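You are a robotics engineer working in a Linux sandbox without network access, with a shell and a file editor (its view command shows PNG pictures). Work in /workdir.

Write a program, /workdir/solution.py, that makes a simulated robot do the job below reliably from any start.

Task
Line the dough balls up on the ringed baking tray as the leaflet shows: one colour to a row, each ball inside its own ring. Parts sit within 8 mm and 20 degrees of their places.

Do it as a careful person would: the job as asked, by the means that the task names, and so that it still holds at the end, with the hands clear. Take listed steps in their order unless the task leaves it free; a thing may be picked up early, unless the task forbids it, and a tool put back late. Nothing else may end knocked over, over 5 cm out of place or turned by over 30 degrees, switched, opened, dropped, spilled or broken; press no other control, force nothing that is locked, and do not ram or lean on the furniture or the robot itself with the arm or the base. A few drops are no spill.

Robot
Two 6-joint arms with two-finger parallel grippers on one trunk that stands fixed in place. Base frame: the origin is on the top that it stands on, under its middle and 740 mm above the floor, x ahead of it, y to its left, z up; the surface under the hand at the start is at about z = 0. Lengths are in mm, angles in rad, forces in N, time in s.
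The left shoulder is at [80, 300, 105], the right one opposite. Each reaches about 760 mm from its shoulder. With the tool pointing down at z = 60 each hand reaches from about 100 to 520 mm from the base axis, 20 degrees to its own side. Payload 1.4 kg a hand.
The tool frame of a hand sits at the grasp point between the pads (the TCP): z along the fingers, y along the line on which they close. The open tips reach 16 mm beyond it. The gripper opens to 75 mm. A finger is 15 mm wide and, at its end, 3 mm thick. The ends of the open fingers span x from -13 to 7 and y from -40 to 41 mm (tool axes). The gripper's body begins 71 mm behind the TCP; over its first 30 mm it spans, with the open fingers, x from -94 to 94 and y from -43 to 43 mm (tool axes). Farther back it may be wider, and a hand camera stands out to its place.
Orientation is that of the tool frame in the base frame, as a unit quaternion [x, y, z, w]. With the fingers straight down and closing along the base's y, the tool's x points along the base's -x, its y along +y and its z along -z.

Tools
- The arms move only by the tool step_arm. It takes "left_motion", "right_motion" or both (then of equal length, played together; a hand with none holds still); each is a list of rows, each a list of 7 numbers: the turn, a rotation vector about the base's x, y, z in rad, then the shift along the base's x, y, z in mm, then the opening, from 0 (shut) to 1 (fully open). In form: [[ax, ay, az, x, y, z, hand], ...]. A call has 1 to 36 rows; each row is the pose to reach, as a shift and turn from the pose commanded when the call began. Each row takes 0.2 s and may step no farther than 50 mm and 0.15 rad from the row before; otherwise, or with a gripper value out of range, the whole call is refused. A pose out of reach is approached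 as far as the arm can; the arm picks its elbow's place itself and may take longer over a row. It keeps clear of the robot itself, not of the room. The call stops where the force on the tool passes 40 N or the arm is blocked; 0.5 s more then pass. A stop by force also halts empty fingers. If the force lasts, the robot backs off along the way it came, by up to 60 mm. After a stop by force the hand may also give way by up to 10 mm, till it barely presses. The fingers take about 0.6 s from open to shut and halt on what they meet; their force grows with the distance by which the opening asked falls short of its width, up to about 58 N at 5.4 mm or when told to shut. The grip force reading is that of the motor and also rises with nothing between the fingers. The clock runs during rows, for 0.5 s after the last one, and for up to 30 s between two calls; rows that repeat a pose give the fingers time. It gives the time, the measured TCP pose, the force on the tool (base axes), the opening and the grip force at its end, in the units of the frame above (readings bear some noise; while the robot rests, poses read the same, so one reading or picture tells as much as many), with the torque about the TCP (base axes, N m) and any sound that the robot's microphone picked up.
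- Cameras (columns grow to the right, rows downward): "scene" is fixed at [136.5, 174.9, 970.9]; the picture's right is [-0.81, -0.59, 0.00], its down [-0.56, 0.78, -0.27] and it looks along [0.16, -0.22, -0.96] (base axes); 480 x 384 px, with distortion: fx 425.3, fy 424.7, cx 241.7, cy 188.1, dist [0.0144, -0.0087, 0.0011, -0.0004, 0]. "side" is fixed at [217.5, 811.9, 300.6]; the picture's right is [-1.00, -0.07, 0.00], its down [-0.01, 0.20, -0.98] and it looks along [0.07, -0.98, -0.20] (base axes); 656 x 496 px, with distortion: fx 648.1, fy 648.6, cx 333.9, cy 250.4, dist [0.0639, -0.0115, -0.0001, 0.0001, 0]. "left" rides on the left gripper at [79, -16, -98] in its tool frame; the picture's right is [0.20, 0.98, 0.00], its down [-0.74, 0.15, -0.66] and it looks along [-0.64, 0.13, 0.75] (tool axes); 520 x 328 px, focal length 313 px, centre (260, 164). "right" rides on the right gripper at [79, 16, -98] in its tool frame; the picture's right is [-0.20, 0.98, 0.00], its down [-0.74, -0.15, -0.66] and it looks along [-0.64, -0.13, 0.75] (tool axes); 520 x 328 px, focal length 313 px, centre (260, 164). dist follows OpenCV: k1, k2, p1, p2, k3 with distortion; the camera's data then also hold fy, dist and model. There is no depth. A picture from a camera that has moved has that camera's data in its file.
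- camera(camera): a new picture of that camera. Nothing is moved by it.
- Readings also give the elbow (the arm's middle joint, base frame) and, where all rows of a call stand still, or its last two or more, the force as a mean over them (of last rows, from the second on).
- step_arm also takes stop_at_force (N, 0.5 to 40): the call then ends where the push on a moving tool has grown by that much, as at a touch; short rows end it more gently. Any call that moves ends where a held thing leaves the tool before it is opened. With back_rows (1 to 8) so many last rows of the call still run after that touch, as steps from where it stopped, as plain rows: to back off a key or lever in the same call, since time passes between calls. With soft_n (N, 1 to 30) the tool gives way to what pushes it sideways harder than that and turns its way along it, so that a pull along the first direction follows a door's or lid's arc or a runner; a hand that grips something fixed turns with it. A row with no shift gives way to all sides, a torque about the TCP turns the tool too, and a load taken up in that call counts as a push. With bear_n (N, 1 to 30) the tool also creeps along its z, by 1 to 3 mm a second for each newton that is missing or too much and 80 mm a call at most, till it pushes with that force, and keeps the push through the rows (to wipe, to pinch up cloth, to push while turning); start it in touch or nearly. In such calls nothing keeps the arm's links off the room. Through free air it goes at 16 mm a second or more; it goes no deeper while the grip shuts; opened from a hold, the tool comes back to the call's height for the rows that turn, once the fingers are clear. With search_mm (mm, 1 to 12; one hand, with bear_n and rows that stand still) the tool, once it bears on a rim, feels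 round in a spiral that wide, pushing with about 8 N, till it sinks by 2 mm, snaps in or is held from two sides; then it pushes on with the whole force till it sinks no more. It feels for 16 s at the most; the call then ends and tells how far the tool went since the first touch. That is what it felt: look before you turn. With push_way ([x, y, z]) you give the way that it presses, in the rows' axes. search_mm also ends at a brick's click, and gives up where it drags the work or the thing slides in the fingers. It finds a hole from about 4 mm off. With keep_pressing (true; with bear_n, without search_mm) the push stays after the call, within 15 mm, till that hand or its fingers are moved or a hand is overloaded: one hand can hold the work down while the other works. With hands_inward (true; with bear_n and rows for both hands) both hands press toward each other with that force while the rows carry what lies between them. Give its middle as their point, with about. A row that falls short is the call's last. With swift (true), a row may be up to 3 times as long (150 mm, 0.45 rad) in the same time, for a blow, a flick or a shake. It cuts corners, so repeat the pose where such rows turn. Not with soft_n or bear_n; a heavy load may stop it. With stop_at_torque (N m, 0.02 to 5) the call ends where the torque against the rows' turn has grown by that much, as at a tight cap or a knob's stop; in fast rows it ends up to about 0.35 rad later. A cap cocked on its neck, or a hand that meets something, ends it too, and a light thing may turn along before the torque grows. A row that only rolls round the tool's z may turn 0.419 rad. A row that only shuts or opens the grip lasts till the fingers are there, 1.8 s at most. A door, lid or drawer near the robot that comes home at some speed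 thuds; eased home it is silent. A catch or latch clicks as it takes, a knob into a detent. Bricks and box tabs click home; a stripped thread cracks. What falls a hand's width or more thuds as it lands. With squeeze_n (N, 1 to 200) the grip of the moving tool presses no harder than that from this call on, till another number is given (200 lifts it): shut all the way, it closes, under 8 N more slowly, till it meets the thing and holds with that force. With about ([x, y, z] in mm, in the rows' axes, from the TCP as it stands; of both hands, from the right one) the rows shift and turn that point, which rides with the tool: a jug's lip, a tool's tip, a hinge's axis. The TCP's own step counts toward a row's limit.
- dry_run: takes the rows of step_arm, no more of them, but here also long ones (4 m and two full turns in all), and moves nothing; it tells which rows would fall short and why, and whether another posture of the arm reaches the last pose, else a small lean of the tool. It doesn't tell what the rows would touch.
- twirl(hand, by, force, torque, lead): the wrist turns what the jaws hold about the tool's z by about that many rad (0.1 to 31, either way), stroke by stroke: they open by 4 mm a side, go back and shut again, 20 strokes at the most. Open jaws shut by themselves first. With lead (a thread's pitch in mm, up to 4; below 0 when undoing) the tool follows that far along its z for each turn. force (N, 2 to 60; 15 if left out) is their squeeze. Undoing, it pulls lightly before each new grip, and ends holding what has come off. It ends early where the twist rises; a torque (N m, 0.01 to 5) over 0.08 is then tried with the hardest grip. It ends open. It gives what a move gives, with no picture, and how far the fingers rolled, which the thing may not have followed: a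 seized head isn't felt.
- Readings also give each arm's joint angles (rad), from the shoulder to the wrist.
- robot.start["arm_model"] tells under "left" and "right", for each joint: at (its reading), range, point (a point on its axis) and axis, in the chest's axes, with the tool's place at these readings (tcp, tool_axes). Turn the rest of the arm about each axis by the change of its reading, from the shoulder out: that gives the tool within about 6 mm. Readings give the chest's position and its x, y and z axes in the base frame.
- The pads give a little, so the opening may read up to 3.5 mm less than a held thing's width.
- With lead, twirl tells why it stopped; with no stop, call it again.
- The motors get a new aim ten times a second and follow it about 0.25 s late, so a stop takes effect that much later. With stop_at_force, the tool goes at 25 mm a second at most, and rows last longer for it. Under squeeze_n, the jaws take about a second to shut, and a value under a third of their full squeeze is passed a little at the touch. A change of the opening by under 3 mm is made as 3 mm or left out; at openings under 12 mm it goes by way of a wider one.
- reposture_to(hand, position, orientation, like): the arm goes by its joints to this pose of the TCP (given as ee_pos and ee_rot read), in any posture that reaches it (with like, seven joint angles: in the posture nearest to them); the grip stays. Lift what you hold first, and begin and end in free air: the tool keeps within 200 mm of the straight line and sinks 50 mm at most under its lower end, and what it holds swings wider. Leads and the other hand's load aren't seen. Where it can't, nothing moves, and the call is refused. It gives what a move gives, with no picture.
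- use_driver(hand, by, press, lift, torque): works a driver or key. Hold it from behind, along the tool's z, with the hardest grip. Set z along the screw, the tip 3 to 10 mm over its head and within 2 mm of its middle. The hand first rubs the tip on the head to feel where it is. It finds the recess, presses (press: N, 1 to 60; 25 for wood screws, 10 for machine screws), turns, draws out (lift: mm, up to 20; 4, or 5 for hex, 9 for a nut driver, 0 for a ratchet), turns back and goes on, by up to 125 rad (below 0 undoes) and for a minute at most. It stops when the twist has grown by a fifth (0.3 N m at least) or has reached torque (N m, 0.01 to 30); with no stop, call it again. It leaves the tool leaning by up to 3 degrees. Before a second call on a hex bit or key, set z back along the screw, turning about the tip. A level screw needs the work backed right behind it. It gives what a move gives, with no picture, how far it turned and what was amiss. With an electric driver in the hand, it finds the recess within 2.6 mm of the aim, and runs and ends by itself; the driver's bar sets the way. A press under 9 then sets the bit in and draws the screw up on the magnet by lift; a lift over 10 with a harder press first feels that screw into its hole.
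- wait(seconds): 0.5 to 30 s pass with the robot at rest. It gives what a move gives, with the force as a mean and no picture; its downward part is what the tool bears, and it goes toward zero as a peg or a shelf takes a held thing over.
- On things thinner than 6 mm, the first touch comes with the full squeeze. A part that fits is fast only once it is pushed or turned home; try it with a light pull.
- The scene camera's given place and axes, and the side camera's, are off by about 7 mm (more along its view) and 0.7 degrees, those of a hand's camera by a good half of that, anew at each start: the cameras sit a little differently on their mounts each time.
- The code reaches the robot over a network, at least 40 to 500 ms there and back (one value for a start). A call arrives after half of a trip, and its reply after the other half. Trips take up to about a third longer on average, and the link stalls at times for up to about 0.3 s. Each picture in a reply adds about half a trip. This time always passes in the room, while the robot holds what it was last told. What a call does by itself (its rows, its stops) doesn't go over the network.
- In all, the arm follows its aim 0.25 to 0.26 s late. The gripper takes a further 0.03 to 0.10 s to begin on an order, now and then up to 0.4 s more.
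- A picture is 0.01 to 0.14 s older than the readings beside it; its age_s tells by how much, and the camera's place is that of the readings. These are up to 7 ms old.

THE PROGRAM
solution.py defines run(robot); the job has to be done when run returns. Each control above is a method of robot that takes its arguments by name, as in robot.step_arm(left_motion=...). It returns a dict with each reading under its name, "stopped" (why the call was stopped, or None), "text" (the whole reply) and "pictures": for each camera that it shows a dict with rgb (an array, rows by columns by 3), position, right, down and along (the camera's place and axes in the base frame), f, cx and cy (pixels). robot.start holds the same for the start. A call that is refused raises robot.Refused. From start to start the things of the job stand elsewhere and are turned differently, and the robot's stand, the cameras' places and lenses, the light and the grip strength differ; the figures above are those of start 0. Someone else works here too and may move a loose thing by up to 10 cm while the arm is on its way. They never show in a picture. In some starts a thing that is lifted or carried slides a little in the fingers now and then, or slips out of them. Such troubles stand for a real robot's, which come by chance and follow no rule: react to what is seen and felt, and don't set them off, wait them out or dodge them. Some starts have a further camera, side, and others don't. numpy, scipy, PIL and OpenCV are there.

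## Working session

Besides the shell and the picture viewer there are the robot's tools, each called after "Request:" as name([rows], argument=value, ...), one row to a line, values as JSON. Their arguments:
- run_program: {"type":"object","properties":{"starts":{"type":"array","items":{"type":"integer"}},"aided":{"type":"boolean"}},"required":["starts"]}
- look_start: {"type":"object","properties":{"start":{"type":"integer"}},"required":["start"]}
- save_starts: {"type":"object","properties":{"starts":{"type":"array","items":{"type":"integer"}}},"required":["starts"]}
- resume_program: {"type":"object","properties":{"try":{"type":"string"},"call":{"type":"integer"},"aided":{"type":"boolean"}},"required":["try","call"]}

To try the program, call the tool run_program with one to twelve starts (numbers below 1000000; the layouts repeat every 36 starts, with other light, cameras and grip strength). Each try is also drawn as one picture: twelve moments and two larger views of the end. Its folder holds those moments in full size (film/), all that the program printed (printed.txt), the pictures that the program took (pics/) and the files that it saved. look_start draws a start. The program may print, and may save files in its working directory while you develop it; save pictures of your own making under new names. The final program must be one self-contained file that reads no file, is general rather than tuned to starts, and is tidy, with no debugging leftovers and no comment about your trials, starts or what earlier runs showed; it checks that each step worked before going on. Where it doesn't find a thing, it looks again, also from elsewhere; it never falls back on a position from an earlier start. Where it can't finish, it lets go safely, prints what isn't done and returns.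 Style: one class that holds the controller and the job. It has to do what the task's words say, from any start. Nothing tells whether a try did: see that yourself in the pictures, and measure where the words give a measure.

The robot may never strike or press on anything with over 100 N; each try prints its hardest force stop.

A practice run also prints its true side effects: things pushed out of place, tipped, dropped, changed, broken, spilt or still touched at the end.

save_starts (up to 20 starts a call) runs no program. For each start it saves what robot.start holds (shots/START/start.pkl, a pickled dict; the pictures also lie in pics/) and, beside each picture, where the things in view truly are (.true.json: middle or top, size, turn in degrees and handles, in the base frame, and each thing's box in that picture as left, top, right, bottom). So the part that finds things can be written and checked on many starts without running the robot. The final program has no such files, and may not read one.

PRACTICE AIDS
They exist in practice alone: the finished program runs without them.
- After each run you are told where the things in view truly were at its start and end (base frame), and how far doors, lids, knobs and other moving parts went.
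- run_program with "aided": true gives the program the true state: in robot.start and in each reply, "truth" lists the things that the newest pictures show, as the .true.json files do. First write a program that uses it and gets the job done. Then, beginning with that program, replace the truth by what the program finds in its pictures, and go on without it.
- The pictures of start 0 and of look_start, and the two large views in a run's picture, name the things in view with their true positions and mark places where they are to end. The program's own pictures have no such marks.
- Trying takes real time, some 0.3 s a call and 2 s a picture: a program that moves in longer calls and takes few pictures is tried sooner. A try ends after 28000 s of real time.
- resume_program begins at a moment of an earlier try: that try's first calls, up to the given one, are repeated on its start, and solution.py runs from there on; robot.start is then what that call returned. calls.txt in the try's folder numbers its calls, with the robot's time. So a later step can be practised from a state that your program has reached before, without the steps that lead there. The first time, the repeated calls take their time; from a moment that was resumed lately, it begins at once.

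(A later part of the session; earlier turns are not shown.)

```bash
cd /workdir && sed -n 760,1100p dev/job.py; cat dev/tail.py; cat dev/tr.sh
```

```text
            self.set_width(hand, near + 9)
        raise RuntimeError("the fingers do not close on the ball")

    def release(self, hand):
        """Fingers that open wide at once can set a ball rolling, so they only loosen at first."""
        if self.width[hand] < GRIP_WIDTH + 2:
            self.set_width(hand, GRIP_WIDTH + 4)
        if not any(self.set_width(hand, OPEN_WIDTH) > OPEN_WIDTH - 3 for _ in range(3)):
            raise RuntimeError("the fingers do not open")

    def set_width(self, hand, width):
        """Moves the fingers where they stand, and tells how wide they are then."""
        self.width[hand] = width
        self.reading = self.robot.step_arm(**{f"{hand}_motion": [[0.0] * 6 + [float(width) / FULL_WIDTH]] * 2})
        if self.reading["stopped"]:
            self.adopt_measured_pose(hand)
        return self.reading[f"{hand}_grip_width"]

    def rows(self, hand, stances):
        """Rows from the present aim; their rotation vectors run on smoothly past half a turn."""
        position, rotation = self.aim[hand]
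        turns = (self.orientation(hand, stances) * rotation.inv()).as_rotvec()
        for before, turn in zip(turns, turns[1:]):
            if norm(turn - before) > np.pi:
                turn *= 1 - 2 * np.pi / norm(turn)
        return np.c_[turns, stances[:, :3] - position, np.full(len(stances), self.width[hand] / FULL_WIDTH)].tolist()

    def play(self, ways):
        """Sends the ways of one hand or both; tells what kept them from being followed to their ends."""
        length = max(map(len, ways.values())) + 2
        ways = {hand: way[np.minimum(np.arange(length), len(way) - 1)] for hand, way in ways.items()}
        for part in np.array_split(np.arange(length), -(-length // 22)):
            self.reading = self.robot.step_arm(**{f"{hand}_motion": self.rows(hand, way[part]) for hand, way in ways.items()})
            fault = self.reading["stopped"] or ("out of reach" in self.reading["text"] and "a pose is out of reach")
            for hand, way in ways.items():
                self.stance[hand] = way[part[-1]]
                self.aim[hand] = way[part[-1], :3], self.orientation(hand, way[part])[-1]
                if norm(self.aim[hand][0] - self.reading[f"{hand}_ee_pos"]) > 25:
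                    fault = fault or "the hand lags far behind"
            if fault:
                for hand in ways:
                    self.adopt_measured_pose(hand)
                return fault
        return None

    def adopt_measured_pose(self, hand):
        """After a stop the robot aims at where it stands."""
        position = np.array(self.reading[f"{hand}_ee_pos"], float)
        joints = self.reading[f"{hand}_joint angles"]
        self.aim[hand] = position, Rotation.from_quat(self.reading[f"{hand}_ee_rot"])
        self.stance[hand] = np.r_[position, np.pi - joints[1] - joints[3] - joints[4], -SIDES[hand] * joints[6]]

    # ------------------------------------------------------------------ pictures

    def nominal_mount(self, hand):
        """Where the hand's camera is said to sit, in the tool frame."""
        picture = self.robot.start["pictures"][hand]
        position, rotation = self.aim[hand]
        axes = np.array([picture["right"], picture["down"], picture["along"]])
        return Record(position=rotation.inv().apply(picture["position"] - position),
                      axes=rotation.inv().apply(axes), error=np.zeros(3))

    def look(self, camera):
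        return self.make_view(camera, self.robot.camera(camera=camera)["pictures"][camera])

    def make_view(self, camera, picture):
        """A white-balanced picture with its camera's data and, on a hand, the tool's pose."""
        rgb = np.asarray(picture["rgb"], np.float32)
        sample = rgb[::3, ::3].reshape(-1, 3)
        sample = sample[(sample.mean(1) > 0.8 * np.median(sample)) & (sample.max(1) < 250)] + 1
        if len(sample):
            rgb = rgb / np.median(sample / sample.mean(1, keepdims=True), 0)
        distortion = picture.get("dist")
        view = Record(
            camera=camera, rgb=rgb, smooth=cv2.GaussianBlur(rgb, (0, 0), 0.7),
            position=np.array(picture["position"], float),
            axes=np.array([picture["right"], picture["down"], picture["along"]], float),
            focal=np.array([picture["f"], picture.get("fy") or picture["f"]], float),
            middle=np.array([picture["cx"], picture["cy"]], float),
            distortion=np.zeros(5) if distortion is None else np.array(distortion, float))
        if camera in SIDES:
            mount = self.mount[camera]
            view.turn = Rotation.from_matrix(view.axes.T @ mount.axes)
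            view.tcp = view.position - view.turn.apply(mount.position)
            view.position += view.turn.apply(mount.error)
        return view

    @staticmethod
    def project(view, points):
        local = (points - view.position) @ view.axes.T
        depth = np.maximum(local[..., 2], 1.0)
        x, y = local[..., 0] / depth, local[..., 1] / depth
        k1, k2, p1, p2, k3 = view.distortion
        r2 = np.minimum(x * x + y * y, 2.0)
        gain = 1 + r2 * (k1 + r2 * (k2 + r2 * k3))
        bent = np.stack([x * gain + 2 * p1 * x * y + p2 * (r2 + 2 * x * x),
                         y * gain + 2 * p2 * x * y + p1 * (r2 + 2 * y * y)], -1)
        return bent * view.focal + view.middle

    @staticmethod
    def rays(view, pixels):
        plain = (np.reshape(pixels, (-1, 1, 2)) - view.middle) / view.focal
        plain = cv2.undistortPoints(plain, np.eye(3), view.distortion)[:, 0]
        rays = np.c_[plain, np.ones(len(plain))] @ view.axes
        return rays / norm(rays, axis=1, keepdims=True)

    @staticmethod
    def at_height(view, points, z):
        """Slides points along their lines of sight to the height z."""
        sight = points - view.position
        return view.position + sight * (z - view.position[2]) / np.minimum(sight[..., 2:], -1e-3)

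    @staticmethod
    def sample(image, pixels):
        return map_coordinates(image, [pixels[..., 1], pixels[..., 0]], order=1, cval=np.nan)

    def sample_colours(self, view, pixels):
        return np.stack([self.sample(view.smooth[..., channel], pixels) for channel in range(3)], -1)

    def top_view(self, view, image, centre, half, step, turn):
        """The image as it lies on a plane through centre; NaN where the picture ends."""
        ticks = np.arange(-half, half + step / 2, step)
        plane = np.stack([*np.meshgrid(ticks, ticks), np.zeros((len(ticks),) * 2)], -1)
        points = centre + plane @ turn.as_matrix().T
        return self.sample(image, self.project(view, points)), points

    def calibrate_mount(self, hand, views):
        """Finds how the camera really sits from where it sees the open fingertips.

        Blending pictures of different grounds leaves only the fingers dark.
        """
        pictures = [self.robot.start["pictures"][hand]["rgb"]] + [view.rgb for view in views]
        greys = np.sort(np.mean(pictures, 3), 0)
        view = views[0]
        tips = view.tcp + view.turn.apply([[6.3, side * (FULL_WIDTH / 2 + 1.6), 16.0] for side in (-1, 1)])
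        seen = np.median([[self.find_fingertip(blend, pixel) for pixel in self.project(view, tips)]
                          for blend in (greys[-1], greys[-2], greys.mean(0))], 0)
        fit = least_squares(lambda shift: (self.project(view, tips - shift) - seen).ravel(), np.zeros(3))
        if norm(fit.x) < 25 and norm(fit.fun) < 3:
            self.mount[hand].error = view.turn.inv().apply(fit.x)

    @staticmethod
    def find_fingertip(grey, guess):
        """The topmost point of the dark finger near guess."""
        zoom = 4
        left, top = (guess - 36).astype(int)
        patch = cv2.resize(grey[top:top + 90, left:left + 72], None, fx=zoom, fy=zoom,
                           interpolation=cv2.INTER_CUBIC)
        dark = patch < 0.55 * np.percentile(patch, 5) + 0.45 * np.median(patch[:30 * zoom])
        dark = cv2.morphologyEx(dark.astype(np.uint8), cv2.MORPH_OPEN,
                                cv2.getStructuringElement(cv2.MORPH_ELLIPSE, (13, 13)))
        count, labels, stats, _ = cv2.connectedComponentsWithStats(dark)
        if count < 2:
            return guess
        rows, columns = np.nonzero(labels == 1 + stats[1:, cv2.CC_STAT_AREA].argmax())
        apex = np.array([columns[rows < rows.min() + 10].mean(), rows.min()])
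        return [left, top] + (apex + 0.5) / zoom - 0.5

    # ------------------------------------------------------------------ finding balls

    @staticmethod
    def hue_and_saturation(rgb):
        red, green, blue = np.moveaxis(np.log(rgb + 12), -1, 0)
        redness, yellowness = red - green, (red + green) / 2 - blue
        return np.degrees(np.arctan2(redness, yellowness)), np.hypot(redness, yellowness)

    def find_balls(self, view):
        """Round patches of dough colour that have a ball's size for their distance."""
        zoom = 1 if view.camera in SIDES else 3
        hue, saturation = self.hue_and_saturation(cv2.resize(view.smooth, None, fx=zoom, fy=zoom))
        coloured = ((saturation > 0.27) & (hue > -55) & (hue < 55)).astype(np.uint8)
        coloured = cv2.morphologyEx(coloured, cv2.MORPH_OPEN, np.ones((3, 3), np.uint8))
        depth = cv2.distanceTransform(binary_fill_holes(coloured).astype(np.uint8), cv2.DIST_L2, 5)
        peaks = np.argwhere((depth == maximum_filter(depth, 9)) & (depth > 6))
        balls, taken = [], []
        for peak in peaks[np.argsort(-depth[tuple(peaks.T)])]:
            pixel, radius = (peak[::-1] + 0.5) / zoom - 0.5, depth[tuple(peak)] / zoom
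            if any(norm(pixel - other) < 1.2 * size for other, size in taken):
                continue
            taken.append((pixel, radius))
            ground = self.at_height(view, view.position + self.rays(view, pixel)[0], BALL_Z)
            distance = norm(ground - view.position)
            if not 0.55 < radius * distance / (view.focal[0] * BALL_AXES[0]) < 1.7:
                continue
            ball = self.fit_ball(view, pixel, radius, np.diag(BALL_AXES))
            if ball is not None and 0.75 < norm(ball.centre - view.position) / distance < 1.3:
                balls.append(ball)
        return balls

    def refit_ball(self, view, centre, shape):
        """Fits the outline of a ball that is thought to be near centre."""
        ball = None
        for _ in range(2):
            radius = view.focal[0] * 0.95 * BALL_AXES[0] / norm(centre - view.position)
            ball = self.fit_ball(view, self.project(view, centre), radius, shape)
            if ball is None:
                return None
            centre = ball.centre
        return ball if ball.roundness > 0.4 else None

    def fit_ball(self, view, pixel, radius, shape):
        """Fits an ellipsoid, the unit sphere mapped by shape, to the outline round pixel."""
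        angles = np.linspace(0, 2 * np.pi, 64, endpoint=False)
        spokes = np.c_[np.cos(angles), np.sin(angles)]
        inner = pixel + radius * np.concatenate([0.3 * spokes, 0.55 * spokes])
        tint = np.median(np.nan_to_num(self.sample_colours(view, inner)), 0)
        hue, saturation = self.hue_and_saturation(tint)
        colour = min(HUES, key=lambda name: abs(HUES[name] - hue))
        if not saturation > 0.2 or abs(HUES[colour] - hue) > 20:
            return None
        # The outline is where the picture changes fastest while the ball's tint fades.
        steps = np.linspace(0.6 * radius, 1.55 * radius + 2, 80)
        profiles = self.sample_colours(view, pixel + steps[:, None] * spokes[:, None])
        purity = np.log(profiles + 12) @ (np.log(tint + 12) - np.log(tint + 12).mean())
        fading = gaussian_filter1d(np.nan_to_num(-np.gradient(purity, axis=1)), 1.5 / (steps[1] - steps[0]), axis=1)
        fall = np.maximum(fading, 0) * np.nan_to_num(norm(np.gradient(profiles, axis=1), axis=2))
        steepest = fall.max(1, keepdims=True)
        weight = np.clip(fall - steepest / 2, 0, None) * (abs(steps - steps[fall.argmax(1), None]) < 3)
        edge = (weight * steps).sum(1) / (weight.sum(1) + 1e-9)
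        sharp = steepest[:, 0] > 0.15 * np.median(steepest)
        if sharp.sum() < 24:
            return None
        rays = self.rays(view, (pixel + edge[:, None] * spokes)[sharp]) @ np.linalg.inv(shape).T
        rays /= norm(rays, axis=1, keepdims=True)
        slack = (0.5 + 0.025 * radius) / view.focal[0]

        def on_outline(cone):
            size = norm(cone)
            return abs(np.arccos(np.clip(rays @ cone / size, -1, 1)) - np.arccos(min(1, 1 / size))) < slack

        def cone_through(chosen):
            return np.linalg.lstsq(rays[chosen], np.ones(len(rays[chosen])), rcond=None)[0]

        thirds = np.arange(3) * (len(rays) // 4)
        cone = max((cone_through((first + thirds) % len(rays)) for first in range(len(rays))),
                   key=lambda cone: on_outline(cone).sum())
        for _ in range(3):
            cone = cone_through(on_outline(cone))
        if norm(cone) <= 1:
            return None
        centre = view.position + shape @ cone / np.sqrt(cone @ cone - 1)
        return Record(colour=colour, centre=centre, roundness=on_outline(cone).sum() / len(angles))

    # ------------------------------------------------------------------ finding trays

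    @staticmethod
    def dark_lines(view):
        """How much each pixel lies on a thin dark line; NaN where the tray's floor is hidden."""
        size = 11 if view.camera in SIDES else 5
        grey = cv2.GaussianBlur(view.rgb.mean(2), (0, 0), 0.6)
        around = cv2.morphologyEx(grey, cv2.MORPH_CLOSE,
                                  cv2.getStructuringElement(cv2.MORPH_ELLIPSE, (size, size)))
        lines = (around - grey) / (around + 15) / (0.3 if view.camera in SIDES else 0.1)
        if view.camera in SIDES:
            lines[around < 0.45 * np.percentile(around, 65)] = np.nan
        return lines

    def search_rings(self, view, lines, centre, half, grid, yaws, tilts, near=0):
        """Best place for the grid's origin: rings count for it, bare floor under a ring against.

        Part of a grid fits in several places, so those near the centre get a head start.
        """
        step = 1.5
        ticks = np.arange(-19, 20) * step
        distance = np.hypot(*np.meshgrid(ticks, ticks))
        on_ring = (abs(distance - RING_RADIUS) < 1.3).astype(np.float32)
        beside = (abs(distance - RING_RADIUS - 6) < 1.3).astype(np.float32)
        on_ring, beside = on_ring / on_ring.sum(), beside / beside.sum()
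        widened = cv2.dilate(np.nan_to_num(lines), np.ones((3, 3))) if view.camera in SIDES else lines
        widened = np.where(np.isnan(lines), np.nan, np.minimum(widened, 1))
        pivot = np.r_[view.tcp[:2], centre[2]] if view.camera in SIDES else centre
        best = Record(score=-np.inf)
        for tilt in tilts:
            turn = Rotation.from_rotvec([*tilt, 0])
            top, points = self.top_view(view, widened, pivot + turn.apply(centre - pivot), half, step, turn)
            evidence = (cv2.filter2D(np.nan_to_num(top), -1, on_ring - beside)
                        - 0.2 * cv2.filter2D(np.isfinite(top).astype(np.float32), -1, on_ring))
            evidence = maximum_filter(evidence, 3)
            size, margin = len(top), int(norm(grid, axis=1).max() / step) + 2
            padded, head_start = np.pad(evidence, margin), 0.3 * (norm(points - centre, axis=2) < near)
            for yaw in yaws:
                spin = Rotation.from_euler("z", yaw)
                corners = margin + np.round(spin.apply(grid)[:, :2] / step).astype(int)
                total = head_start + sum(padded[y:y + size, x:x + size] for x, y in corners)
                peak = np.unravel_index(total.argmax(), total.shape)
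                if total[peak] > best.score:
                    best = Record(score=total[peak], origin=points[peak], turn=turn * spin)
        return best

    def fit_rings(self, view, lines, grid, origin, turn):
        """Refines the grid's pose on the printed lines, and tells how much of each ring was seen."""
        angles = np.linspace(0, 2 * np.pi, 40, endpoint=False)
        outward = np.tile(np.c_[np.cos(angles), np.sin(angles), 0 * angles], (len(grid), 1))
        model = np.repeat(grid, len(angles), 0) + RING_RADIUS * outward
        along = np.cross(UP, outward)
        for reach in (5.0, 4.0, 3.0, 2.0, 2.0):
            def pixels(points, change=np.zeros(6)):
                moved = (Rotation.from_rotvec(change[:3] / 100) * turn).as_matrix()
                return self.project(view, origin + change[3:] + points @ moved.T)

            steps = np.linspace(-reach, reach, 33)
            profiles = self.sample(lines, pixels(model[:, None] + steps[:, None] * outward[:, None]))
            visible = np.isfinite(profiles).all(1)
            profiles = np.nan_to_num(profiles)
            darkest, where = profiles.max(1), profiles.argmax(1)
            found = visible & (darkest > 0.5) & (where > 0) & (where < len(steps) - 1)
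            if found.sum() < 12:
                break
            weight = np.clip(profiles - 0.6 * darkest[:, None], 0, None) * (abs(steps - steps[where, None]) < 1.6)
            shift = (weight * steps).sum(1) / (weight.sum(1) + 1e-9)
            seen = pixels(model + shift[:, None] * outward)[found]
            normal = (pixels(model + along) - pixels(model))[found][:, ::-1] * [1, -1]
            normal /= norm(normal, axis=1, keepdims=True)
            change = least_squares(
                lambda change: np.r_[((pixels(model[found], change) - seen) * normal).sum(1), 0.15 * change],
                np.zeros(6), loss="cauchy", f_scale=reach / 3).x
            origin, turn = origin + change[3:], Rotation.from_rotvec(change[:3] / 100) * turn
        return Record(origin=origin, turn=turn, found=found.reshape(len(grid), -1).mean(1),
                      visible=visible.reshape(len(grid), -1).mean(1))


def run(robot):
    DoughBallJob(robot).run()


# ---- debug tail
import pickle as _pickle, time as _time
class _Robot:
    def __init__(s, robot):
        s.r, s.start, s.Refused, s.log, s.n, s.f, s.t = robot, robot.start, robot.Refused, [], 0, open("trace.txt", "w", buffering=1), 0
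    def say(s, *a):
        print("%6.1f" % s.t, *[np.round(x, 1).tolist() if isinstance(x, (np.ndarray, float, np.floating)) else x for x in a], file=s.f)
    def __getattr__(s, name):
        def call(**k):
            r = getattr(s.r, name)(**k); s.n += 1; s.t = r.get("t", s.t)
            if name == "camera": s.pic = s.n
            if r.get("stopped"): s.say("STOP", s.n, r["stopped"])
            for line in r["text"].split("\n"):
                if "short" in line or "sound" in line or "heard" in line: s.say("TEXT", s.n, name, line[:40], line[line.find("(row"):][:90])
            s.log.append((s.n, name, k, {a: ({c: {x: y for x, y in p.items() if x != "rgb"} for c, p in b.items()} if a == "pictures" else b) for a, b in r.items() if a != "text"}))
            return r
        return call
class _Job(DoughBallJob):
    def attempt(s, m):
        s.robot.say("MOVE", m.hand, m.ball.colour, m.ball.xy, "r", s.polar(m.hand, m.ball.xy)[0], np.degrees(ATTITUDES[m.pick]), "->", m.goal, "r", s.polar(m.hand, m.goal)[0], np.degrees(ATTITUDES[m.place]), "ring", m.ring, "cost", m.cost)
        ok = super().attempt(m)
        s.robot.say("  END", ok, "dev", m.ball.xy - m.goal); return ok
    def close_in(s, hand, miss, pause_height):
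        s.robot.say("   miss", s.robot.pic, miss, "at", np.array(s.reading[hand + "_ee_pos"]), "aim-read", s.aim[hand][0] - s.reading[hand + "_ee_pos"]); super().close_in(hand, miss, pause_height)
    def set_width(s, hand, w):
        x = super().set_width(hand, w); s.robot.say("  width", s.robot.pic, w, x, "N", s.reading[hand + "_grasp_force"], "z", s.reading[hand + "_ee_pos"][2], "F", s.reading[hand + "_contact_force"], "fix", s.fixes[-1].offset if s.fixes else None); return x
    def find_held_ball(s, v):
        old = s.held.in_tool.copy(); c = super().find_held_ball(v); s.robot.say("   held", old, "->", s.held.in_tool, *(("raw", v.turn.inv().apply(s.last.centre - v.tcp), "%.2f" % s.last.roundness) if s.last else ("NOFIT",))); return c
    def refit_ball(s, *a):
        s.last = super().refit_ball(*a); return s.last
    def follow(s, v, colour, centre):
        c = super().follow(v, colour, centre); s.robot.say("   ball raw-prior", s.last.centre - centre, "%.2f" % s.last.roundness, "tool", v.turn.inv().apply(c - v.tcp)); return c
    def follow_ring(s, v, ring, tray):
        t = s.fit_rings(v, s.dark_lines(v), RING_GRID - RING_GRID[ring], tray.origin, tray.turn)
        s.robot.say("   ring", t.origin, "ypr", np.degrees(t.turn.as_euler("ZYX") - [s.ringed.yaw, 0, 0]), "own %.2f/%.2f found %.1f vis %.1f" % (t.found[ring], t.visible[ring], t.found.sum(), t.visible[t.visible > .7].sum()), "score %.1f" % getattr(tray, "score", 0))
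        return super().follow_ring(v, ring, tray)
    def survey(s):
        super().survey(); s.robot.say("SURVEY", len(s.balls), "empty", s.empty_rings(), None if s.rings is None else ("tray", s.ringed.centre.round().tolist(), round(float(np.degrees(s.ringed.yaw))), "off", np.round([norm(s.rings - b.xy, axis=1).min() for b in s.balls], 1).tolist()))
    def calibrate_mount(s, hand, views):
        s.tips = []; super().calibrate_mount(hand, views); s.robot.say("MOUNT", hand, s.mount[hand].error); s.robot.say("TIPS spread", np.ptp(np.reshape(s.tips, (3, 4)), axis=0))
    def find_fingertip(s, *a):
        s.tips.append(super().find_fingertip(*a)); return s.tips[-1]
    def register_at(s, hand, tray):
        f = super().register_at(hand, tray); s.robot.say("REGISTER", hand, "ringed" if tray is s.ringed else "supply", s.robot.pic, "r", s.polar(hand, tray.centre)[0], *(("at", f.xy, f.offset) if f else ("none",))); return f
    def local_offset(s, v, xy):
        o = super().local_offset(v, xy); s.robot.say("   local", o, "prior", s.offset(v.camera, xy)); return o
    def let_go(s):
        import sys; s.robot.say("TROUBLE", s.robot.n, sys.exc_info()[1]); super().let_go()
def run(robot):
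    r = _Robot(robot)
    try: _Job(r).run()
    finally: _pickle.dump((r.start, r.log), open("log.pkl", "wb"))
#!/bin/bash
# summary of a run's trace
for d in /workdir/runs/$1*; do echo "== $(basename $d) moves $(grep -c MOVE $d/trace.txt) dry-short $(grep -c 'TEXT.*dry_run' $d/trace.txt) regrips $(grep -c 'width [0-9]* 37.5' $d/trace.txt) nofit $(grep -c NOFIT $d/trace.txt) worstdev $(grep 'END True' $d/trace.txt | python3 -c "
import sys,math
print(sorted(round(math.hypot(*eval(l[l.index('['):])),1) for l in sys.stdin)[-3:])")"
grep -h -E "TROUBLE|STOP|TEXT [0-9]* step" $d/trace.txt | cut -c1-150 | head -12; done
```

```bash
cd /workdir && cp dev/job.py dev/job_v4.py && cat dev/job.py dev/tail.py > solution.py && python3 -c "import ast;ast.parse(open('solution.py').read())" && cat dev/ev.py
```

```text
"""usage: echo '<truly at the end line>' | python3 ev.py"""
import sys,re,numpy as np
for line in sys.stdin:
    P=[(np.array(eval(m[0])),float(m[1])) for m in re.findall(r'(\[[^\]]*\]), turned (-?[\d.]+)',line)]
    if not P: continue
    (c,y),B=P[0],np.array([p[0] for p in P[1:]]); y=np.radians(y)
    L=(B[:,:2]-c[:2])@[[np.cos(y),-np.sin(y)],[np.sin(y),np.cos(y)]]
    G=np.round(L/[52,60]); d=np.linalg.norm(L-G*[52,60],axis=1)
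    print(len(B),'rows',G[:,1].astype(int).tolist(),'distinct',len({tuple(g) for g in G}),'max %.1f'%d.max())
```

Request:
run_program(starts=[33,40,42,48,53,56,62])

```text
start 33: the program ran to its end; ended at 445 s after 360 calls; force stops 0; side effects: none; picture: runs/030_start33/film.png
truly, at the start (base frame, mm): ringed baking tray middle [327.0, 425.0, 14.0], turned 131.0 degrees; chilled dough ball middle [151.0, 36.0, 16.0], turned -2.0 degrees; chilled dough ball middle [260.0, 111.0, 16.0], turned 95.0 degrees; chilled dough ball middle [217.0, -19.0, 16.0], turned 141.0 degrees; chilled dough ball middle [274.0, -10.0, 16.0], turned -126.0 degrees; chilled dough ball middle [206.0, 43.0, 16.0], turned -81.0 degrees; chilled dough ball middle [345.0, -63.0, 16.0], turned 8.0 degrees; chilled dough ball middle [268.0, 51.0, 16.0], turned -149.0 degrees; chilled dough ball middle [285.0, -70.0, 16.0], turned -99.0 degrees; chilled dough ball middle [196.0, 104.0, 16.0], turned -162.0 degrees; chilled dough ball middle [166.0, -88.0, 16.0], turned -100.0 degrees; chilled dough ball middle [161.0, -29.0, 16.0], turned -78.0 degrees; chilled dough ball middle [227.0, -81.0, 16.0], turned -58.0 degrees; chilled dough ball middle [325.0, 60.0, 16.0], turned -8.0 degrees; chilled dough ball middle [141.0, 96.0, 16.0], turned -174.0 degrees; chilled dough ball middle [315.0, 122.0, 16.0], turned -34.0 degrees
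truly, at the end (base frame, mm): ringed baking tray middle [327.0, 425.0, 14.0], turned 131.0 degrees; chilled dough ball middle [406.0, 425.0, 16.0], turned 86.0 degrees; chilled dough ball middle [437.0, 387.0, 16.0], turned 111.0 degrees; chilled dough ball middle [372.0, 465.0, 16.0], turned -129.0 degrees; chilled dough ball middle [303.0, 542.0, 16.0], turned -89.0 degrees; chilled dough ball middle [338.0, 503.0, 16.0], turned 12.0 degrees; chilled dough ball middle [396.0, 347.0, 16.0], turned -97.0 degrees; chilled dough ball middle [361.0, 385.0, 16.0], turned -85.0 degrees; chilled dough ball middle [256.0, 503.0, 16.0], turned -13.0 degrees; chilled dough ball middle [292.0, 464.0, 16.0], turned -75.0 degrees; chilled dough ball middle [327.0, 425.0, 16.0], turned -3.0 degrees; chilled dough ball middle [312.0, 346.0, 16.0], turned 6.0 degrees; chilled dough ball middle [214.0, 462.0, 16.0], turned 56.0 degrees; chilled dough ball middle [349.0, 308.0, 16.0], turned -5.0 degrees; chilled dough ball middle [246.0, 423.0, 16.0], turned -77.0 degrees; chilled dough ball middle [281.0, 386.0, 16.0], turned 20.0 degrees
Done: each ball lies in a ring of its colour's row.

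start 40: the program ran to its end; ended at 914 s after 672 calls; force stops 0; side effects: none; picture: runs/030_start40/film.png
truly, at the start (base frame, mm): ringed baking tray middle [307.0, 231.0, 14.0], turned -31.0 degrees; chilled dough ball middle [197.0, -138.0, 16.0], turned -13.0 degrees; chilled dough ball middle [318.0, -85.0, 16.0], turned 84.0 degrees; chilled dough ball middle [251.0, -204.0, 16.0], turned 131.0 degrees; chilled dough ball middle [309.0, -206.0, 16.0], turned -137.0 degrees; chilled dough ball middle [252.0, -141.0, 16.0], turned -91.0 degrees; chilled dough ball middle [370.0, -271.0, 16.0], turned -3.0 degrees; chilled dough ball middle [315.0, -145.0, 16.0], turned -160.0 degrees; chilled dough ball middle [309.0, -267.0, 16.0], turned -110.0 degrees; chilled dough ball middle [254.0, -80.0, 16.0], turned -173.0 degrees; chilled dough ball middle [189.0, -263.0, 16.0], turned -111.0 degrees; chilled dough ball middle [194.0, -204.0, 16.0], turned -89.0 degrees; chilled dough ball middle [250.0, -267.0, 16.0], turned -69.0 degrees; chilled dough ball middle [372.0, -147.0, 16.0], turned -19.0 degrees; chilled dough ball middle [198.0, -77.0, 16.0], turned 175.0 degrees; chilled dough ball middle [374.0, -84.0, 16.0], turned -45.0 degrees
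truly, at the end (base frame, mm): ringed baking tray middle [307.0, 231.0, 14.0], turned -31.0 degrees; chilled dough ball middle [383.0, 255.0, 16.0], turned 143.0 degrees; chilled dough ball middle [427.0, 229.0, 16.0], turned -139.0 degrees; chilled dough ball middle [295.0, 309.0, 16.0], turned -126.0 degrees; chilled dough ball middle [339.0, 282.0, 16.0], turned -16.0 degrees; chilled dough ball middle [249.0, 336.0, 16.0], turned 54.0 degrees; chilled dough ball middle [395.0, 177.0, 16.0], turned 147.0 degrees; chilled dough ball middle [351.0, 204.0, 16.0], turned -25.0 degrees; chilled dough ball middle [307.0, 231.0, 16.0], turned -99.0 degrees; chilled dough ball middle [263.0, 258.0, 16.0], turned -165.0 degrees; chilled dough ball middle [217.0, 283.0, 16.0], turned 50.0 degrees; chilled dough ball middle [232.0, 207.0, 16.0], turned -102.0 degrees; chilled dough ball middle [364.0, 125.0, 16.0], turned 113.0 degrees; chilled dough ball middle [319.0, 153.0, 16.0], turned 55.0 degrees; chilled dough ball middle [276.0, 180.0, 16.0], turned -144.0 degrees; chilled dough ball middle [186.0, 234.0, 16.0], turned -58.0 degrees
Done: each ball lies in a ring of its colour's row.

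start 42: the program ran to its end; ended at 584 s after 372 calls; force stops 0; side effects: none; picture: runs/030_start42/film.png
truly, at the start (base frame, mm): ringed baking tray middle [288.0, 604.0, 14.0], turned -40.0 degrees; chilled dough ball middle [192.0, 255.0, 16.0], turned -8.0 degrees; chilled dough ball middle [309.0, 317.0, 16.0], turned 88.0 degrees; chilled dough ball middle [252.0, 193.0, 16.0], turned 135.0 degrees; chilled dough ball middle [310.0, 196.0, 16.0], turned -133.0 degrees; chilled dough ball middle [247.0, 256.0, 16.0], turned -87.0 degrees; chilled dough ball middle [375.0, 136.0, 16.0], turned 1.0 degrees; chilled dough ball middle [310.0, 257.0, 16.0], turned -156.0 degrees; chilled dough ball middle [314.0, 135.0, 16.0], turned -106.0 degrees; chilled dough ball middle [244.0, 317.0, 16.0], turned -168.0 degrees; chilled dough ball middle [194.0, 130.0, 16.0], turned -106.0 degrees; chilled dough ball middle [195.0, 189.0, 16.0], turned -84.0 degrees; chilled dough ball middle [255.0, 130.0, 16.0], turned -64.0 degrees; chilled dough ball middle [368.0, 260.0, 16.0], turned -14.0 degrees; chilled dough ball middle [189.0, 316.0, 16.0], turned 179.0 degrees; chilled dough ball middle [365.0, 323.0, 16.0], turned -41.0 degrees
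truly, at the end (base frame, mm): ringed baking tray middle [292.0, 607.0, 14.0], turned -41.0 degrees; chilled dough ball middle [253.0, 719.0, 16.0], turned -74.0 degrees; chilled dough ball middle [292.0, 685.0, 16.0], turned 52.0 degrees; chilled dough ball middle [332.0, 651.0, 16.0], turned 128.0 degrees; chilled dough ball middle [370.0, 617.0, 16.0], turned -155.0 degrees; chilled dough ball middle [408.0, 586.0, 16.0], turned 59.0 degrees; chilled dough ball middle [213.0, 675.0, 16.0], turned 138.0 degrees; chilled dough ball middle [332.0, 574.0, 16.0], turned -99.0 degrees; chilled dough ball middle [253.0, 643.0, 16.0], turned -10.0 degrees; chilled dough ball middle [372.0, 540.0, 16.0], turned -171.0 degrees; chilled dough ball middle [293.0, 608.0, 16.0], turned 5.0 degrees; chilled dough ball middle [293.0, 529.0, 16.0], turned 3.0 degrees; chilled dough ball middle [174.0, 631.0, 16.0], turned 69.0 degrees; chilled dough ball middle [213.0, 595.0, 16.0], turned 58.0 degrees; chilled dough ball middle [333.0, 494.0, 16.0], turned -121.0 degrees; chilled dough ball middle [254.0, 563.0, 16.0], turned 10.0 degrees
Done: each ball lies in a ring of its colour's row.

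start 48: the program ran to its end; ended at 422 s after 342 calls; force stops 0; side effects: none; picture: runs/030_start48/film.png
truly, at the start (base frame, mm): ringed baking tray middle [274.0, 542.0, 14.0], turned -113.0 degrees; chilled dough ball middle [180.0, 192.0, 16.0], turned -6.0 degrees; chilled dough ball middle [294.0, 259.0, 16.0], turned 91.0 degrees; chilled dough ball middle [242.0, 132.0, 16.0], turned 138.0 degrees; chilled dough ball middle [300.0, 137.0, 16.0], turned -130.0 degrees; chilled dough ball middle [235.0, 195.0, 16.0], turned -84.0 degrees; chilled dough ball middle [367.0, 80.0, 16.0], turned 4.0 degrees; chilled dough ball middle [298.0, 199.0, 16.0], turned -153.0 degrees; chilled dough ball middle [307.0, 77.0, 16.0], turned -103.0 degrees; chilled dough ball middle [229.0, 256.0, 16.0], turned -166.0 degrees; chilled dough ball middle [187.0, 67.0, 16.0], turned -104.0 degrees; chilled dough ball middle [185.0, 126.0, 16.0], turned -82.0 degrees; chilled dough ball middle [248.0, 70.0, 16.0], turned -62.0 degrees; chilled dough ball middle [355.0, 204.0, 16.0], turned -12.0 degrees; chilled dough ball middle [174.0, 252.0, 16.0], turned -178.0 degrees; chilled dough ball middle [350.0, 267.0, 16.0], turned -38.0 degrees
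truly, at the end (base frame, mm): ringed baking tray middle [274.0, 542.0, 14.0], turned -113.0 degrees; chilled dough ball middle [371.0, 614.0, 16.0], turned -47.0 degrees; chilled dough ball middle [350.0, 567.0, 16.0], turned 125.0 degrees; chilled dough ball middle [311.0, 472.0, 16.0], turned -145.0 degrees; chilled dough ball middle [288.0, 422.0, 16.0], turned -67.0 degrees; chilled dough ball middle [329.0, 520.0, 16.0], turned -14.0 degrees; chilled dough ball middle [317.0, 640.0, 16.0], turned 93.0 degrees; chilled dough ball middle [276.0, 545.0, 16.0], turned -81.0 degrees; chilled dough ball middle [254.0, 496.0, 16.0], turned -16.0 degrees; chilled dough ball middle [234.0, 448.0, 16.0], turned -111.0 degrees; chilled dough ball middle [295.0, 590.0, 16.0], turned 11.0 degrees; chilled dough ball middle [239.0, 613.0, 16.0], turned 35.0 degrees; chilled dough ball middle [178.0, 470.0, 16.0], turned 47.0 degrees; chilled dough ball middle [219.0, 567.0, 16.0], turned 66.0 degrees; chilled dough ball middle [260.0, 662.0, 16.0], turned -136.0 degrees; chilled dough ball middle [198.0, 519.0, 16.0], turned 26.0 degrees
Done: each ball lies in a ring of its colour's row.

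start 53: the program ran to its end; ended at 445 s after 379 calls; force stops 0; side effects: none; picture: runs/030_start53/film.png
truly, at the start (base frame, mm): ringed baking tray middle [292.0, 599.0, 14.0], turned 35.0 degrees; chilled dough ball middle [264.0, 257.0, 16.0], turned -27.0 degrees; chilled dough ball middle [395.0, 278.0, 16.0], turned 69.0 degrees; chilled dough ball middle [301.0, 179.0, 16.0], turned 116.0 degrees; chilled dough ball middle [356.0, 163.0, 16.0], turned -152.0 degrees; chilled dough ball middle [317.0, 240.0, 16.0], turned -106.0 degrees; chilled dough ball middle [399.0, 85.0, 16.0], turned -18.0 degrees; chilled dough ball middle [377.0, 221.0, 16.0], turned -175.0 degrees; chilled dough ball middle [341.0, 104.0, 16.0], turned -125.0 degrees; chilled dough ball middle [334.0, 299.0, 16.0], turned 173.0 degrees; chilled dough ball middle [226.0, 138.0, 16.0], turned -125.0 degrees; chilled dough ball middle [245.0, 194.0, 16.0], turned -103.0 degrees; chilled dough ball middle [284.0, 118.0, 16.0], turned -83.0 degrees; chilled dough ball middle [432.0, 204.0, 16.0], turned -33.0 degrees; chilled dough ball middle [281.0, 315.0, 16.0], turned 161.0 degrees; chilled dough ball middle [450.0, 265.0, 16.0], turned -60.0 degrees
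truly, at the end (base frame, mm): ringed baking tray middle [292.0, 599.0, 14.0], turned 35.0 degrees; chilled dough ball middle [172.0, 590.0, 16.0], turned 55.0 degrees; chilled dough ball middle [342.0, 709.0, 16.0], turned 38.0 degrees; chilled dough ball middle [256.0, 646.0, 16.0], turned -155.0 degrees; chilled dough ball middle [301.0, 680.0, 16.0], turned -161.0 degrees; chilled dough ball middle [215.0, 620.0, 16.0], turned -27.0 degrees; chilled dough ball middle [334.0, 632.0, 16.0], turned 66.0 degrees; chilled dough ball middle [206.0, 539.0, 16.0], turned -102.0 degrees; chilled dough ball middle [292.0, 601.0, 16.0], turned -37.0 degrees; chilled dough ball middle [379.0, 660.0, 16.0], turned -138.0 degrees; chilled dough ball middle [248.0, 570.0, 16.0], turned -24.0 degrees; chilled dough ball middle [240.0, 491.0, 16.0], turned -25.0 degrees; chilled dough ball middle [326.0, 553.0, 16.0], turned 0.0 degrees; chilled dough ball middle [283.0, 519.0, 16.0], turned 26.0 degrees; chilled dough ball middle [413.0, 613.0, 16.0], turned -163.0 degrees; chilled dough ball middle [368.0, 580.0, 16.0], turned -13.0 degrees
Done: each ball lies in a ring of its colour's row.

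start 56: the program ran to its end; ended at 455 s after 356 calls; force stops 0; side effects: none; picture: runs/030_start56/film.png
truly, at the start (base frame, mm): ringed baking tray middle [209.0, 539.0, 14.0], turned -4.0 degrees; chilled dough ball middle [187.0, 162.0, 16.0], turned -12.0 degrees; chilled dough ball middle [308.0, 217.0, 16.0], turned 85.0 degrees; chilled dough ball middle [242.0, 96.0, 16.0], turned 131.0 degrees; chilled dough ball middle [301.0, 95.0, 16.0], turned -136.0 degrees; chilled dough ball middle [242.0, 159.0, 16.0], turned -90.0 degrees; chilled dough ball middle [362.0, 31.0, 16.0], turned -2.0 degrees; chilled dough ball middle [305.0, 157.0, 16.0], turned -159.0 degrees; chilled dough ball middle [301.0, 34.0, 16.0], turned -109.0 degrees; chilled dough ball middle [243.0, 221.0, 16.0], turned -172.0 degrees; chilled dough ball middle [181.0, 37.0, 16.0], turned -110.0 degrees; chilled dough ball middle [185.0, 96.0, 16.0], turned -88.0 degrees; chilled dough ball middle [242.0, 33.0, 16.0], turned -68.0 degrees; chilled dough ball middle [363.0, 156.0, 16.0], turned -18.0 degrees; chilled dough ball middle [188.0, 223.0, 16.0], turned 176.0 degrees; chilled dough ball middle [364.0, 219.0, 16.0], turned -44.0 degrees
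truly, at the end (base frame, mm): ringed baking tray middle [209.0, 539.0, 14.0], turned -4.0 degrees; chilled dough ball middle [212.0, 599.0, 16.0], turned 105.0 degrees; chilled dough ball middle [111.0, 607.0, 16.0], turned 169.0 degrees; chilled dough ball middle [266.0, 596.0, 16.0], turned -120.0 degrees; chilled dough ball middle [318.0, 592.0, 16.0], turned -81.0 degrees; chilled dough ball middle [161.0, 603.0, 16.0], turned 24.0 degrees; chilled dough ball middle [106.0, 547.0, 16.0], turned 121.0 degrees; chilled dough ball middle [210.0, 540.0, 16.0], turned -67.0 degrees; chilled dough ball middle [262.0, 536.0, 16.0], turned -9.0 degrees; chilled dough ball middle [313.0, 533.0, 16.0], turned -98.0 degrees; chilled dough ball middle [157.0, 543.0, 16.0], turned 31.0 degrees; chilled dough ball middle [154.0, 482.0, 16.0], turned 41.0 degrees; chilled dough ball middle [102.0, 486.0, 16.0], turned 50.0 degrees; chilled dough ball middle [207.0, 480.0, 16.0], turned 62.0 degrees; chilled dough ball middle [309.0, 471.0, 16.0], turned 169.0 degrees; chilled dough ball middle [258.0, 476.0, 16.0], turned 15.0 degrees
Done: each ball lies in a ring of its colour's row.

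start 62: the program ran to its end; ended at 732 s after 576 calls; force stops 0; side effects: none; picture: runs/030_start62/film.png
truly, at the start (base frame, mm): ringed baking tray middle [290.0, 211.0, 14.0], turned 112.0 degrees; chilled dough ball middle [222.0, -119.0, 16.0], turned -6.0 degrees; chilled dough ball middle [336.0, -51.0, 16.0], turned 91.0 degrees; chilled dough ball middle [284.0, -178.0, 16.0], turned 138.0 degrees; chilled dough ball middle [342.0, -173.0, 16.0], turned -130.0 degrees; chilled dough ball middle [277.0, -115.0, 16.0], turned -84.0 degrees; chilled dough ball middle [410.0, -230.0, 16.0], turned 4.0 degrees; chilled dough ball middle [340.0, -111.0, 16.0], turned -153.0 degrees; chilled dough ball middle [349.0, -234.0, 16.0], turned -103.0 degrees; chilled dough ball middle [271.0, -54.0, 16.0], turned -166.0 degrees; chilled dough ball middle [229.0, -243.0, 16.0], turned -104.0 degrees; chilled dough ball middle [227.0, -184.0, 16.0], turned -82.0 degrees; chilled dough ball middle [290.0, -241.0, 16.0], turned -62.0 degrees; chilled dough ball middle [397.0, -106.0, 16.0], turned -12.0 degrees; chilled dough ball middle [216.0, -58.0, 16.0], turned -178.0 degrees; chilled dough ball middle [392.0, -44.0, 16.0], turned -38.0 degrees
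truly, at the end (base frame, mm): ringed baking tray middle [288.0, 209.0, 14.0], turned 113.0 degrees; chilled dough ball middle [385.0, 134.0, 16.0], turned 108.0 degrees; chilled dough ball middle [366.0, 183.0, 16.0], turned -165.0 degrees; chilled dough ball middle [346.0, 231.0, 16.0], turned 125.0 degrees; chilled dough ball middle [323.0, 279.0, 16.0], turned -15.0 degrees; chilled dough ball middle [304.0, 326.0, 16.0], turned 36.0 degrees; chilled dough ball middle [329.0, 113.0, 16.0], turned 112.0 degrees; chilled dough ball middle [269.0, 258.0, 16.0], turned -38.0 degrees; chilled dough ball middle [248.0, 302.0, 16.0], turned 39.0 degrees; chilled dough ball middle [287.0, 208.0, 16.0], turned -129.0 degrees; chilled dough ball middle [307.0, 161.0, 16.0], turned -22.0 degrees; chilled dough ball middle [212.0, 231.0, 16.0], turned -63.0 degrees; chilled dough ball middle [231.0, 185.0, 16.0], turned 50.0 degrees; chilled dough ball middle [253.0, 137.0, 16.0], turned 24.0 degrees; chilled dough ball middle [275.0, 90.0, 16.0], turned 94.0 degrees; chilled dough ball middle [191.0, 279.0, 16.0], turned 124.0 degrees
Done: each ball lies in a ring of its colour's row.
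```

```bash
cd /workdir && dev/tr.sh 030; grep -h -E "MOUNT|TIPS" runs/030*/trace.txt | cut -c1-80
```

```text
== 030_start33 moves 15 dry-short 0 regrips 3 nofit 0 worstdev [2.6, 3.6, 3.7]
== 030_start40 moves 29 dry-short 0 regrips 0 nofit 0 worstdev [3.1, 3.4, 4.0]
== 030_start42 moves 15 dry-short 0 regrips 2 nofit 0 worstdev [2.1, 2.1, 2.4]
== 030_start48 moves 15 dry-short 0 regrips 0 nofit 0 worstdev [1.9, 2.1, 2.3]
 275.6 STOP 224 stopped in row 2 (left hand): the held thing left the tool; the commanded pose is now the measured one
== 030_start53 moves 15 dry-short 0 regrips 8 nofit 0 worstdev [2.3, 2.7, 3.0]
== 030_start56 moves 15 dry-short 0 regrips 4 nofit 0 worstdev [1.6, 1.8, 2.1]
== 030_start62 moves 24 dry-short 0 regrips 0 nofit 0 worstdev [2.7, 2.8, 3.1]
   8.9 MOUNT left [8.2, -0.1, -2.3]
   8.9 TIPS spread [0.1, 0.0, 0.0, 0.2]
   8.9 MOUNT right [-3.5, -3.1, 4.9]
   8.9 TIPS spread [0.1, 0.2, 0.1, 0.2]
   9.9 MOUNT left [-0.4, -2.3, -4.1]
   9.9 TIPS spread [0.1, 0.0, 0.1, 0.0]
   9.9 MOUNT right [3.3, 1.8, -7.2]
   9.9 TIPS spread [0.0, 0.0, 0.2, 0.2]
  11.3 MOUNT left [3.2, 1.0, 0.5]
  11.3 TIPS spread [0.1, 0.2, 0.1, 0.2]
  11.3 MOUNT right [0.5, 2.1, -1.0]
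  11.3 TIPS spread [0.1, 0.2, 0.2, 0.0]
   8.7 MOUNT left [-2.4, 0.4, 9.0]
   8.7 TIPS spread [0.1, 0.2, 0.1, 0.0]
   8.7 MOUNT right [1.4, -3.5, 0.7]
   8.7 TIPS spread [0.1, 0.0, 0.1, 0.0]
   8.6 MOUNT left [-1.7, 0.7, -2.3]
   8.6 TIPS spread [0.1, 0.0, 0.1, 0.0]
   8.6 MOUNT right [0.6, -0.4, -1.0]
   8.6 TIPS spread [0.4, 0.2, 0.1, 0.0]
   9.0 MOUNT left [-2.0, -3.1, 0.8]
   9.0 TIPS spread [0.1, 0.2, 0.0, 0.0]
   9.0 MOUNT right [3.2, 4.1, -7.5]
   9.0 TIPS spread [0.2, 0.2, 0.1, 0.0]
   9.1 MOUNT left [8.5, 3.3, -4.6]
   9.1 TIPS spread [0.1, 0.2, 0.0, 0.2]
   9.1 MOUNT right [1.0, 2.5, -0.3]
   9.1 TIPS spread [0.1, 0.0, 0.1, 0.2]
```

```bash
cd /workdir && for s in 42 62; do grep -E "SURVEY|MOVE|REGISTER" runs/030_start$s/trace.txt | cut -c1-190; echo; done
```

```text
  11.3 SURVEY 15 empty [0, 1, 2, 3, 4, 5, 6, 7, 8, 9, 10, 11, 12, 13, 14] ('tray', [278.0, 622.0], -40, 'off', [298.7, 310.2, 251.0, 359.4, 361.3, 176.5, 274.4, 387.7, 236.6, 237.0, 370.9, 1
  21.7 REGISTER left supply 13 r 221.3 at [239.4, 263.8] [12.5, -18.7, 0.0]
  26.1 REGISTER left ringed 15 r 388.9 at [236.2, 570.1] [2.8, -4.6, 0.1]
  38.5 REGISTER right supply 19 r 580.2 at [204.2, 79.7] [4.1, -8.8, 0.0]
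  38.5 REGISTER right ringed 19 r 947.6 none
  47.9 SURVEY 15 empty [0, 1, 2, 3, 4, 5, 6, 7, 8, 9, 10, 11, 12, 13, 14] ('tray', [278.0, 622.0], -40, 'off', [298.7, 310.2, 359.5, 361.3, 250.9, 176.5, 274.4, 387.9, 236.6, 370.9, 237.1, 1
  47.9 MOVE left yellow [303.0, 209.8] r 259.2 [0.0, 15.0] -> [356.6, 634.6] r 447.1 [0.0, 105.0] ring 3 cost 1.2
  84.5 MOVE left yellow [244.7, 206.9] r 206.9 [0.0, 15.0] -> [316.5, 668.5] r 449.0 [0.0, 105.0] ring 2 cost 1.3
 116.9 MOVE left yellow [239.8, 270.0] r 182.3 [0.0, -15.0] -> [396.6, 600.7] r 451.4 [0.0, -105.0] ring 4 cost 1.6
 151.5 MOVE left yellow [301.6, 332.5] r 243.7 [0.0, 15.0] -> [276.4, 702.5] r 457.0 [0.0, 105.0] ring 1 cost 1.7
 187.3 MOVE left yellow [185.0, 268.6] r 128.9 [0.0, -33.0] -> [236.3, 736.5] r 470.8 [0.0, 105.0] ring 0 cost 3.5
 222.1 MOVE left green [303.0, 272.1] r 244.6 [0.0, 0.0] -> [317.9, 588.2] r 386.7 [0.0, 0.0] ring 8 cost 0.0
 259.8 MOVE left green [187.2, 143.3] r 201.8 [0.0, 15.0] -> [277.8, 622.2] r 388.9 [0.0, 15.0] ring 7 cost 0.1
 293.9 MOVE left green [307.8, 148.8] r 290.3 [0.0, -33.0] -> [237.7, 656.1] r 398.0 [0.0, -33.0] ring 6 cost 0.2
 329.1 MOVE left green [369.0, 150.2] r 343.4 [0.0, -33.0] -> [197.5, 690.1] r 413.6 [0.0, -70.0] ring 5 cost 0.6
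 366.0 MOVE left green [236.0, 331.8] r 178.9 [0.0, 33.0] -> [357.9, 554.3] r 391.7 [0.0, 70.0] ring 9 cost 0.6
 400.4 MOVE left brown [361.0, 274.7] r 302.1 [0.0, 0.0] -> [198.9, 609.7] r 339.5 [0.0, 0.0] ring 11 cost 0.0
 439.1 MOVE left brown [187.5, 202.9] r 160.3 [0.0, -15.0] -> [279.1, 541.9] r 326.4 [0.0, -15.0] ring 13 cost 0.0
 474.2 MOVE left brown [357.8, 337.8] r 300.2 [0.0, 0.0] -> [239.0, 575.8] r 328.8 [0.0, 0.0] ring 12 cost 0.1
 508.9 MOVE left brown [248.8, 143.9] r 245.0 [0.0, -33.0] -> [158.8, 643.7] r 357.6 [0.0, -50.0] ring 10 cost 0.3
 543.4 MOVE left brown [180.6, 330.0] r 124.2 [0.0, -33.0] -> [319.2, 508.1] r 332.3 [0.0, -70.0] ring 14 cost 2.3
 583.3 SURVEY 15 empty [] ('tray', [282.0, 626.0], -41, 'off', [1.5, 2.9, 2.3, 1.3, 0.7, 1.8, 0.2, 1.5, 2.8, 2.4, 1.6, 0.6, 2.7, 1.7, 3.0])

   9.1 SURVEY 15 empty [0, 1, 2, 3, 4, 5, 6, 7, 8, 9, 10, 11, 12, 13, 14] ('tray', [295.0, 212.0], -66, 'off', [205.6, 215.2, 268.0, 154.8, 271.3, 335.5, 144.9, 159.8, 277.8, 211.8, 331.3, 3
  19.0 REGISTER left supply 13 r 512.1 at [281.5, -34.9] [-19.4, -9.0, 0.0]
  22.1 REGISTER left ringed 15 r 251.2 at [254.5, 234.1] [-7.8, -3.7, -2.8]
  34.3 REGISTER right supply 19 r 307.2 at [274.0, -173.1] [-11.5, -1.5, 0.0]
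  37.2 REGISTER right ringed 21 r 563.6 at [234.6, 59.6] [-8.9, 3.4, 3.4]
  46.4 SURVEY 15 empty [0, 1, 2, 3, 4, 5, 6, 7, 8, 9, 10, 11, 12, 13, 14] ('tray', [295.0, 212.0], -66, 'off', [205.6, 215.2, 154.8, 268.1, 271.5, 335.6, 145.0, 159.7, 277.8, 211.8, 331.3, 3
  46.4 MOVE right yellow [296.1, -173.7] r 267.7 [0.0, 15.0] -> [281.6, 94.0] r 452.0 [0.0, 105.0] ring 14 cost 4.5
  75.9 MOVE right brown [225.9, -55.7] r 295.3 [0.0, -15.0] -> [284.5, -167.3] r 260.8 [0.0, -15.0] ring None cost 6.3
 101.1 MOVE right yellow [353.7, -167.7] r 322.2 [0.0, -15.0] -> [225.3, -44.1] r 304.6 [0.0, -33.0] ring None cost 3.2
 130.0 MOVE left yellow [224.9, -42.9] r 380.5 [0.0, 0.0] -> [329.5, 283.0] r 270.0 [0.0, 0.0] ring 1 cost 0.0
 161.3 MOVE left yellow [281.9, 94.1] r 302.7 [0.0, 15.0] -> [350.0, 235.8] r 297.1 [0.0, 0.0] ring 2 cost 0.1
 187.1 MOVE left yellow [345.8, -46.9] r 449.5 [0.0, 105.0] -> [370.6, 188.5] r 330.0 [0.0, 33.0] ring 3 cost 1.2
 215.7 MOVE left yellow [233.5, -115.8] r 450.5 [0.0, 105.0] -> [391.2, 141.2] r 367.3 [0.0, 33.0] ring 4 cost 1.4
 245.8 MOVE left yellow [288.2, -111.5] r 470.6 [0.0, 105.0] -> [308.9, 330.2] r 250.7 [0.0, 50.0] ring 0 cost 2.7
 276.2 MOVE left green [280.6, -51.0] r 414.5 [5.0, 0.0] -> [295.3, 212.1] r 251.1 [5.0, 0.0] ring 7 cost 0.3
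 307.7 MOVE right green [350.0, -106.5] r 348.6 [0.0, -15.0] -> [225.3, -44.1] r 304.6 [0.0, -33.0] ring None cost 3.1
 332.7 MOVE right green [242.3, -239.3] r 192.2 [0.0, 15.0] -> [274.5, -55.8] r 325.1 [0.0, 15.0] ring None cost 3.3
 359.2 MOVE right green [361.3, -227.6] r 309.8 [0.0, -15.0] -> [229.6, -91.9] r 268.4 [0.0, -15.0] ring None cost 3.7
 382.8 MOVE right green [422.3, -223.2] r 370.3 [0.0, 0.0] -> [322.3, -51.5] r 361.4 [0.0, 0.0] ring None cost 3.9
 411.4 MOVE left green [224.9, -44.6] r 382.0 [0.0, 33.0] -> [274.7, 259.3] r 218.5 [0.0, 15.0] ring 6 cost 0.4
 442.6 MOVE left green [273.2, -57.0] r 415.9 [5.0, 15.0] -> [315.8, 164.9] r 289.3 [5.0, 0.0] ring 8 cost 0.5
 468.3 MOVE left green [228.8, -90.7] r 425.6 [0.0, 70.0] -> [254.2, 306.5] r 194.3 [0.0, 33.0] ring 5 cost 0.7
 497.1 MOVE left green [323.5, -50.9] r 438.9 [0.0, 88.0] -> [336.4, 117.6] r 331.1 [0.0, 33.0] ring 9 cost 0.9
 530.2 MOVE right brown [284.6, -168.4] r 260.3 [0.0, 15.0] -> [281.6, 94.0] r 452.0 [0.0, 105.0] ring 14 cost 1.4
 555.5 MOVE right brown [407.5, -100.6] r 400.6 [16.0, 0.0] -> [261.1, 141.3] r 484.9 [16.0, 0.0] ring 13 cost 4.4
 579.9 MOVE right brown [303.4, -235.8] r 251.7 [0.0, -15.0] -> [225.3, -44.1] r 304.6 [0.0, -33.0] ring None cost 3.2
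 605.0 MOVE right brown [239.8, -180.6] r 215.8 [0.0, 15.0] -> [274.5, -55.8] r 325.1 [0.0, 15.0] ring None cost 3.6
 634.4 MOVE left brown [224.3, -44.2] r 381.4 [0.0, 33.0] -> [240.5, 188.5] r 212.2 [0.0, 15.0] ring 12 cost 0.2
 663.8 MOVE left brown [274.5, -56.2] r 415.8 [0.0, -70.0] -> [220.0, 235.7] r 172.5 [0.0, -33.0] ring 11 cost 0.6
 688.8 MOVE left brown [400.7, -38.5] r 480.3 [5.0, 105.0] -> [199.5, 282.9] r 140.6 [-5.0, -15.0] ring 10 cost 6.4
 731.7 SURVEY 15 empty [] ('tray', [293.0, 210.0], -66, 'off', [2.7, 2.7, 3.4, 1.0, 2.5, 0.7, 3.0, 1.4, 1.3, 2.3, 2.1, 1.3, 0.6, 4.5, 1.0])
```

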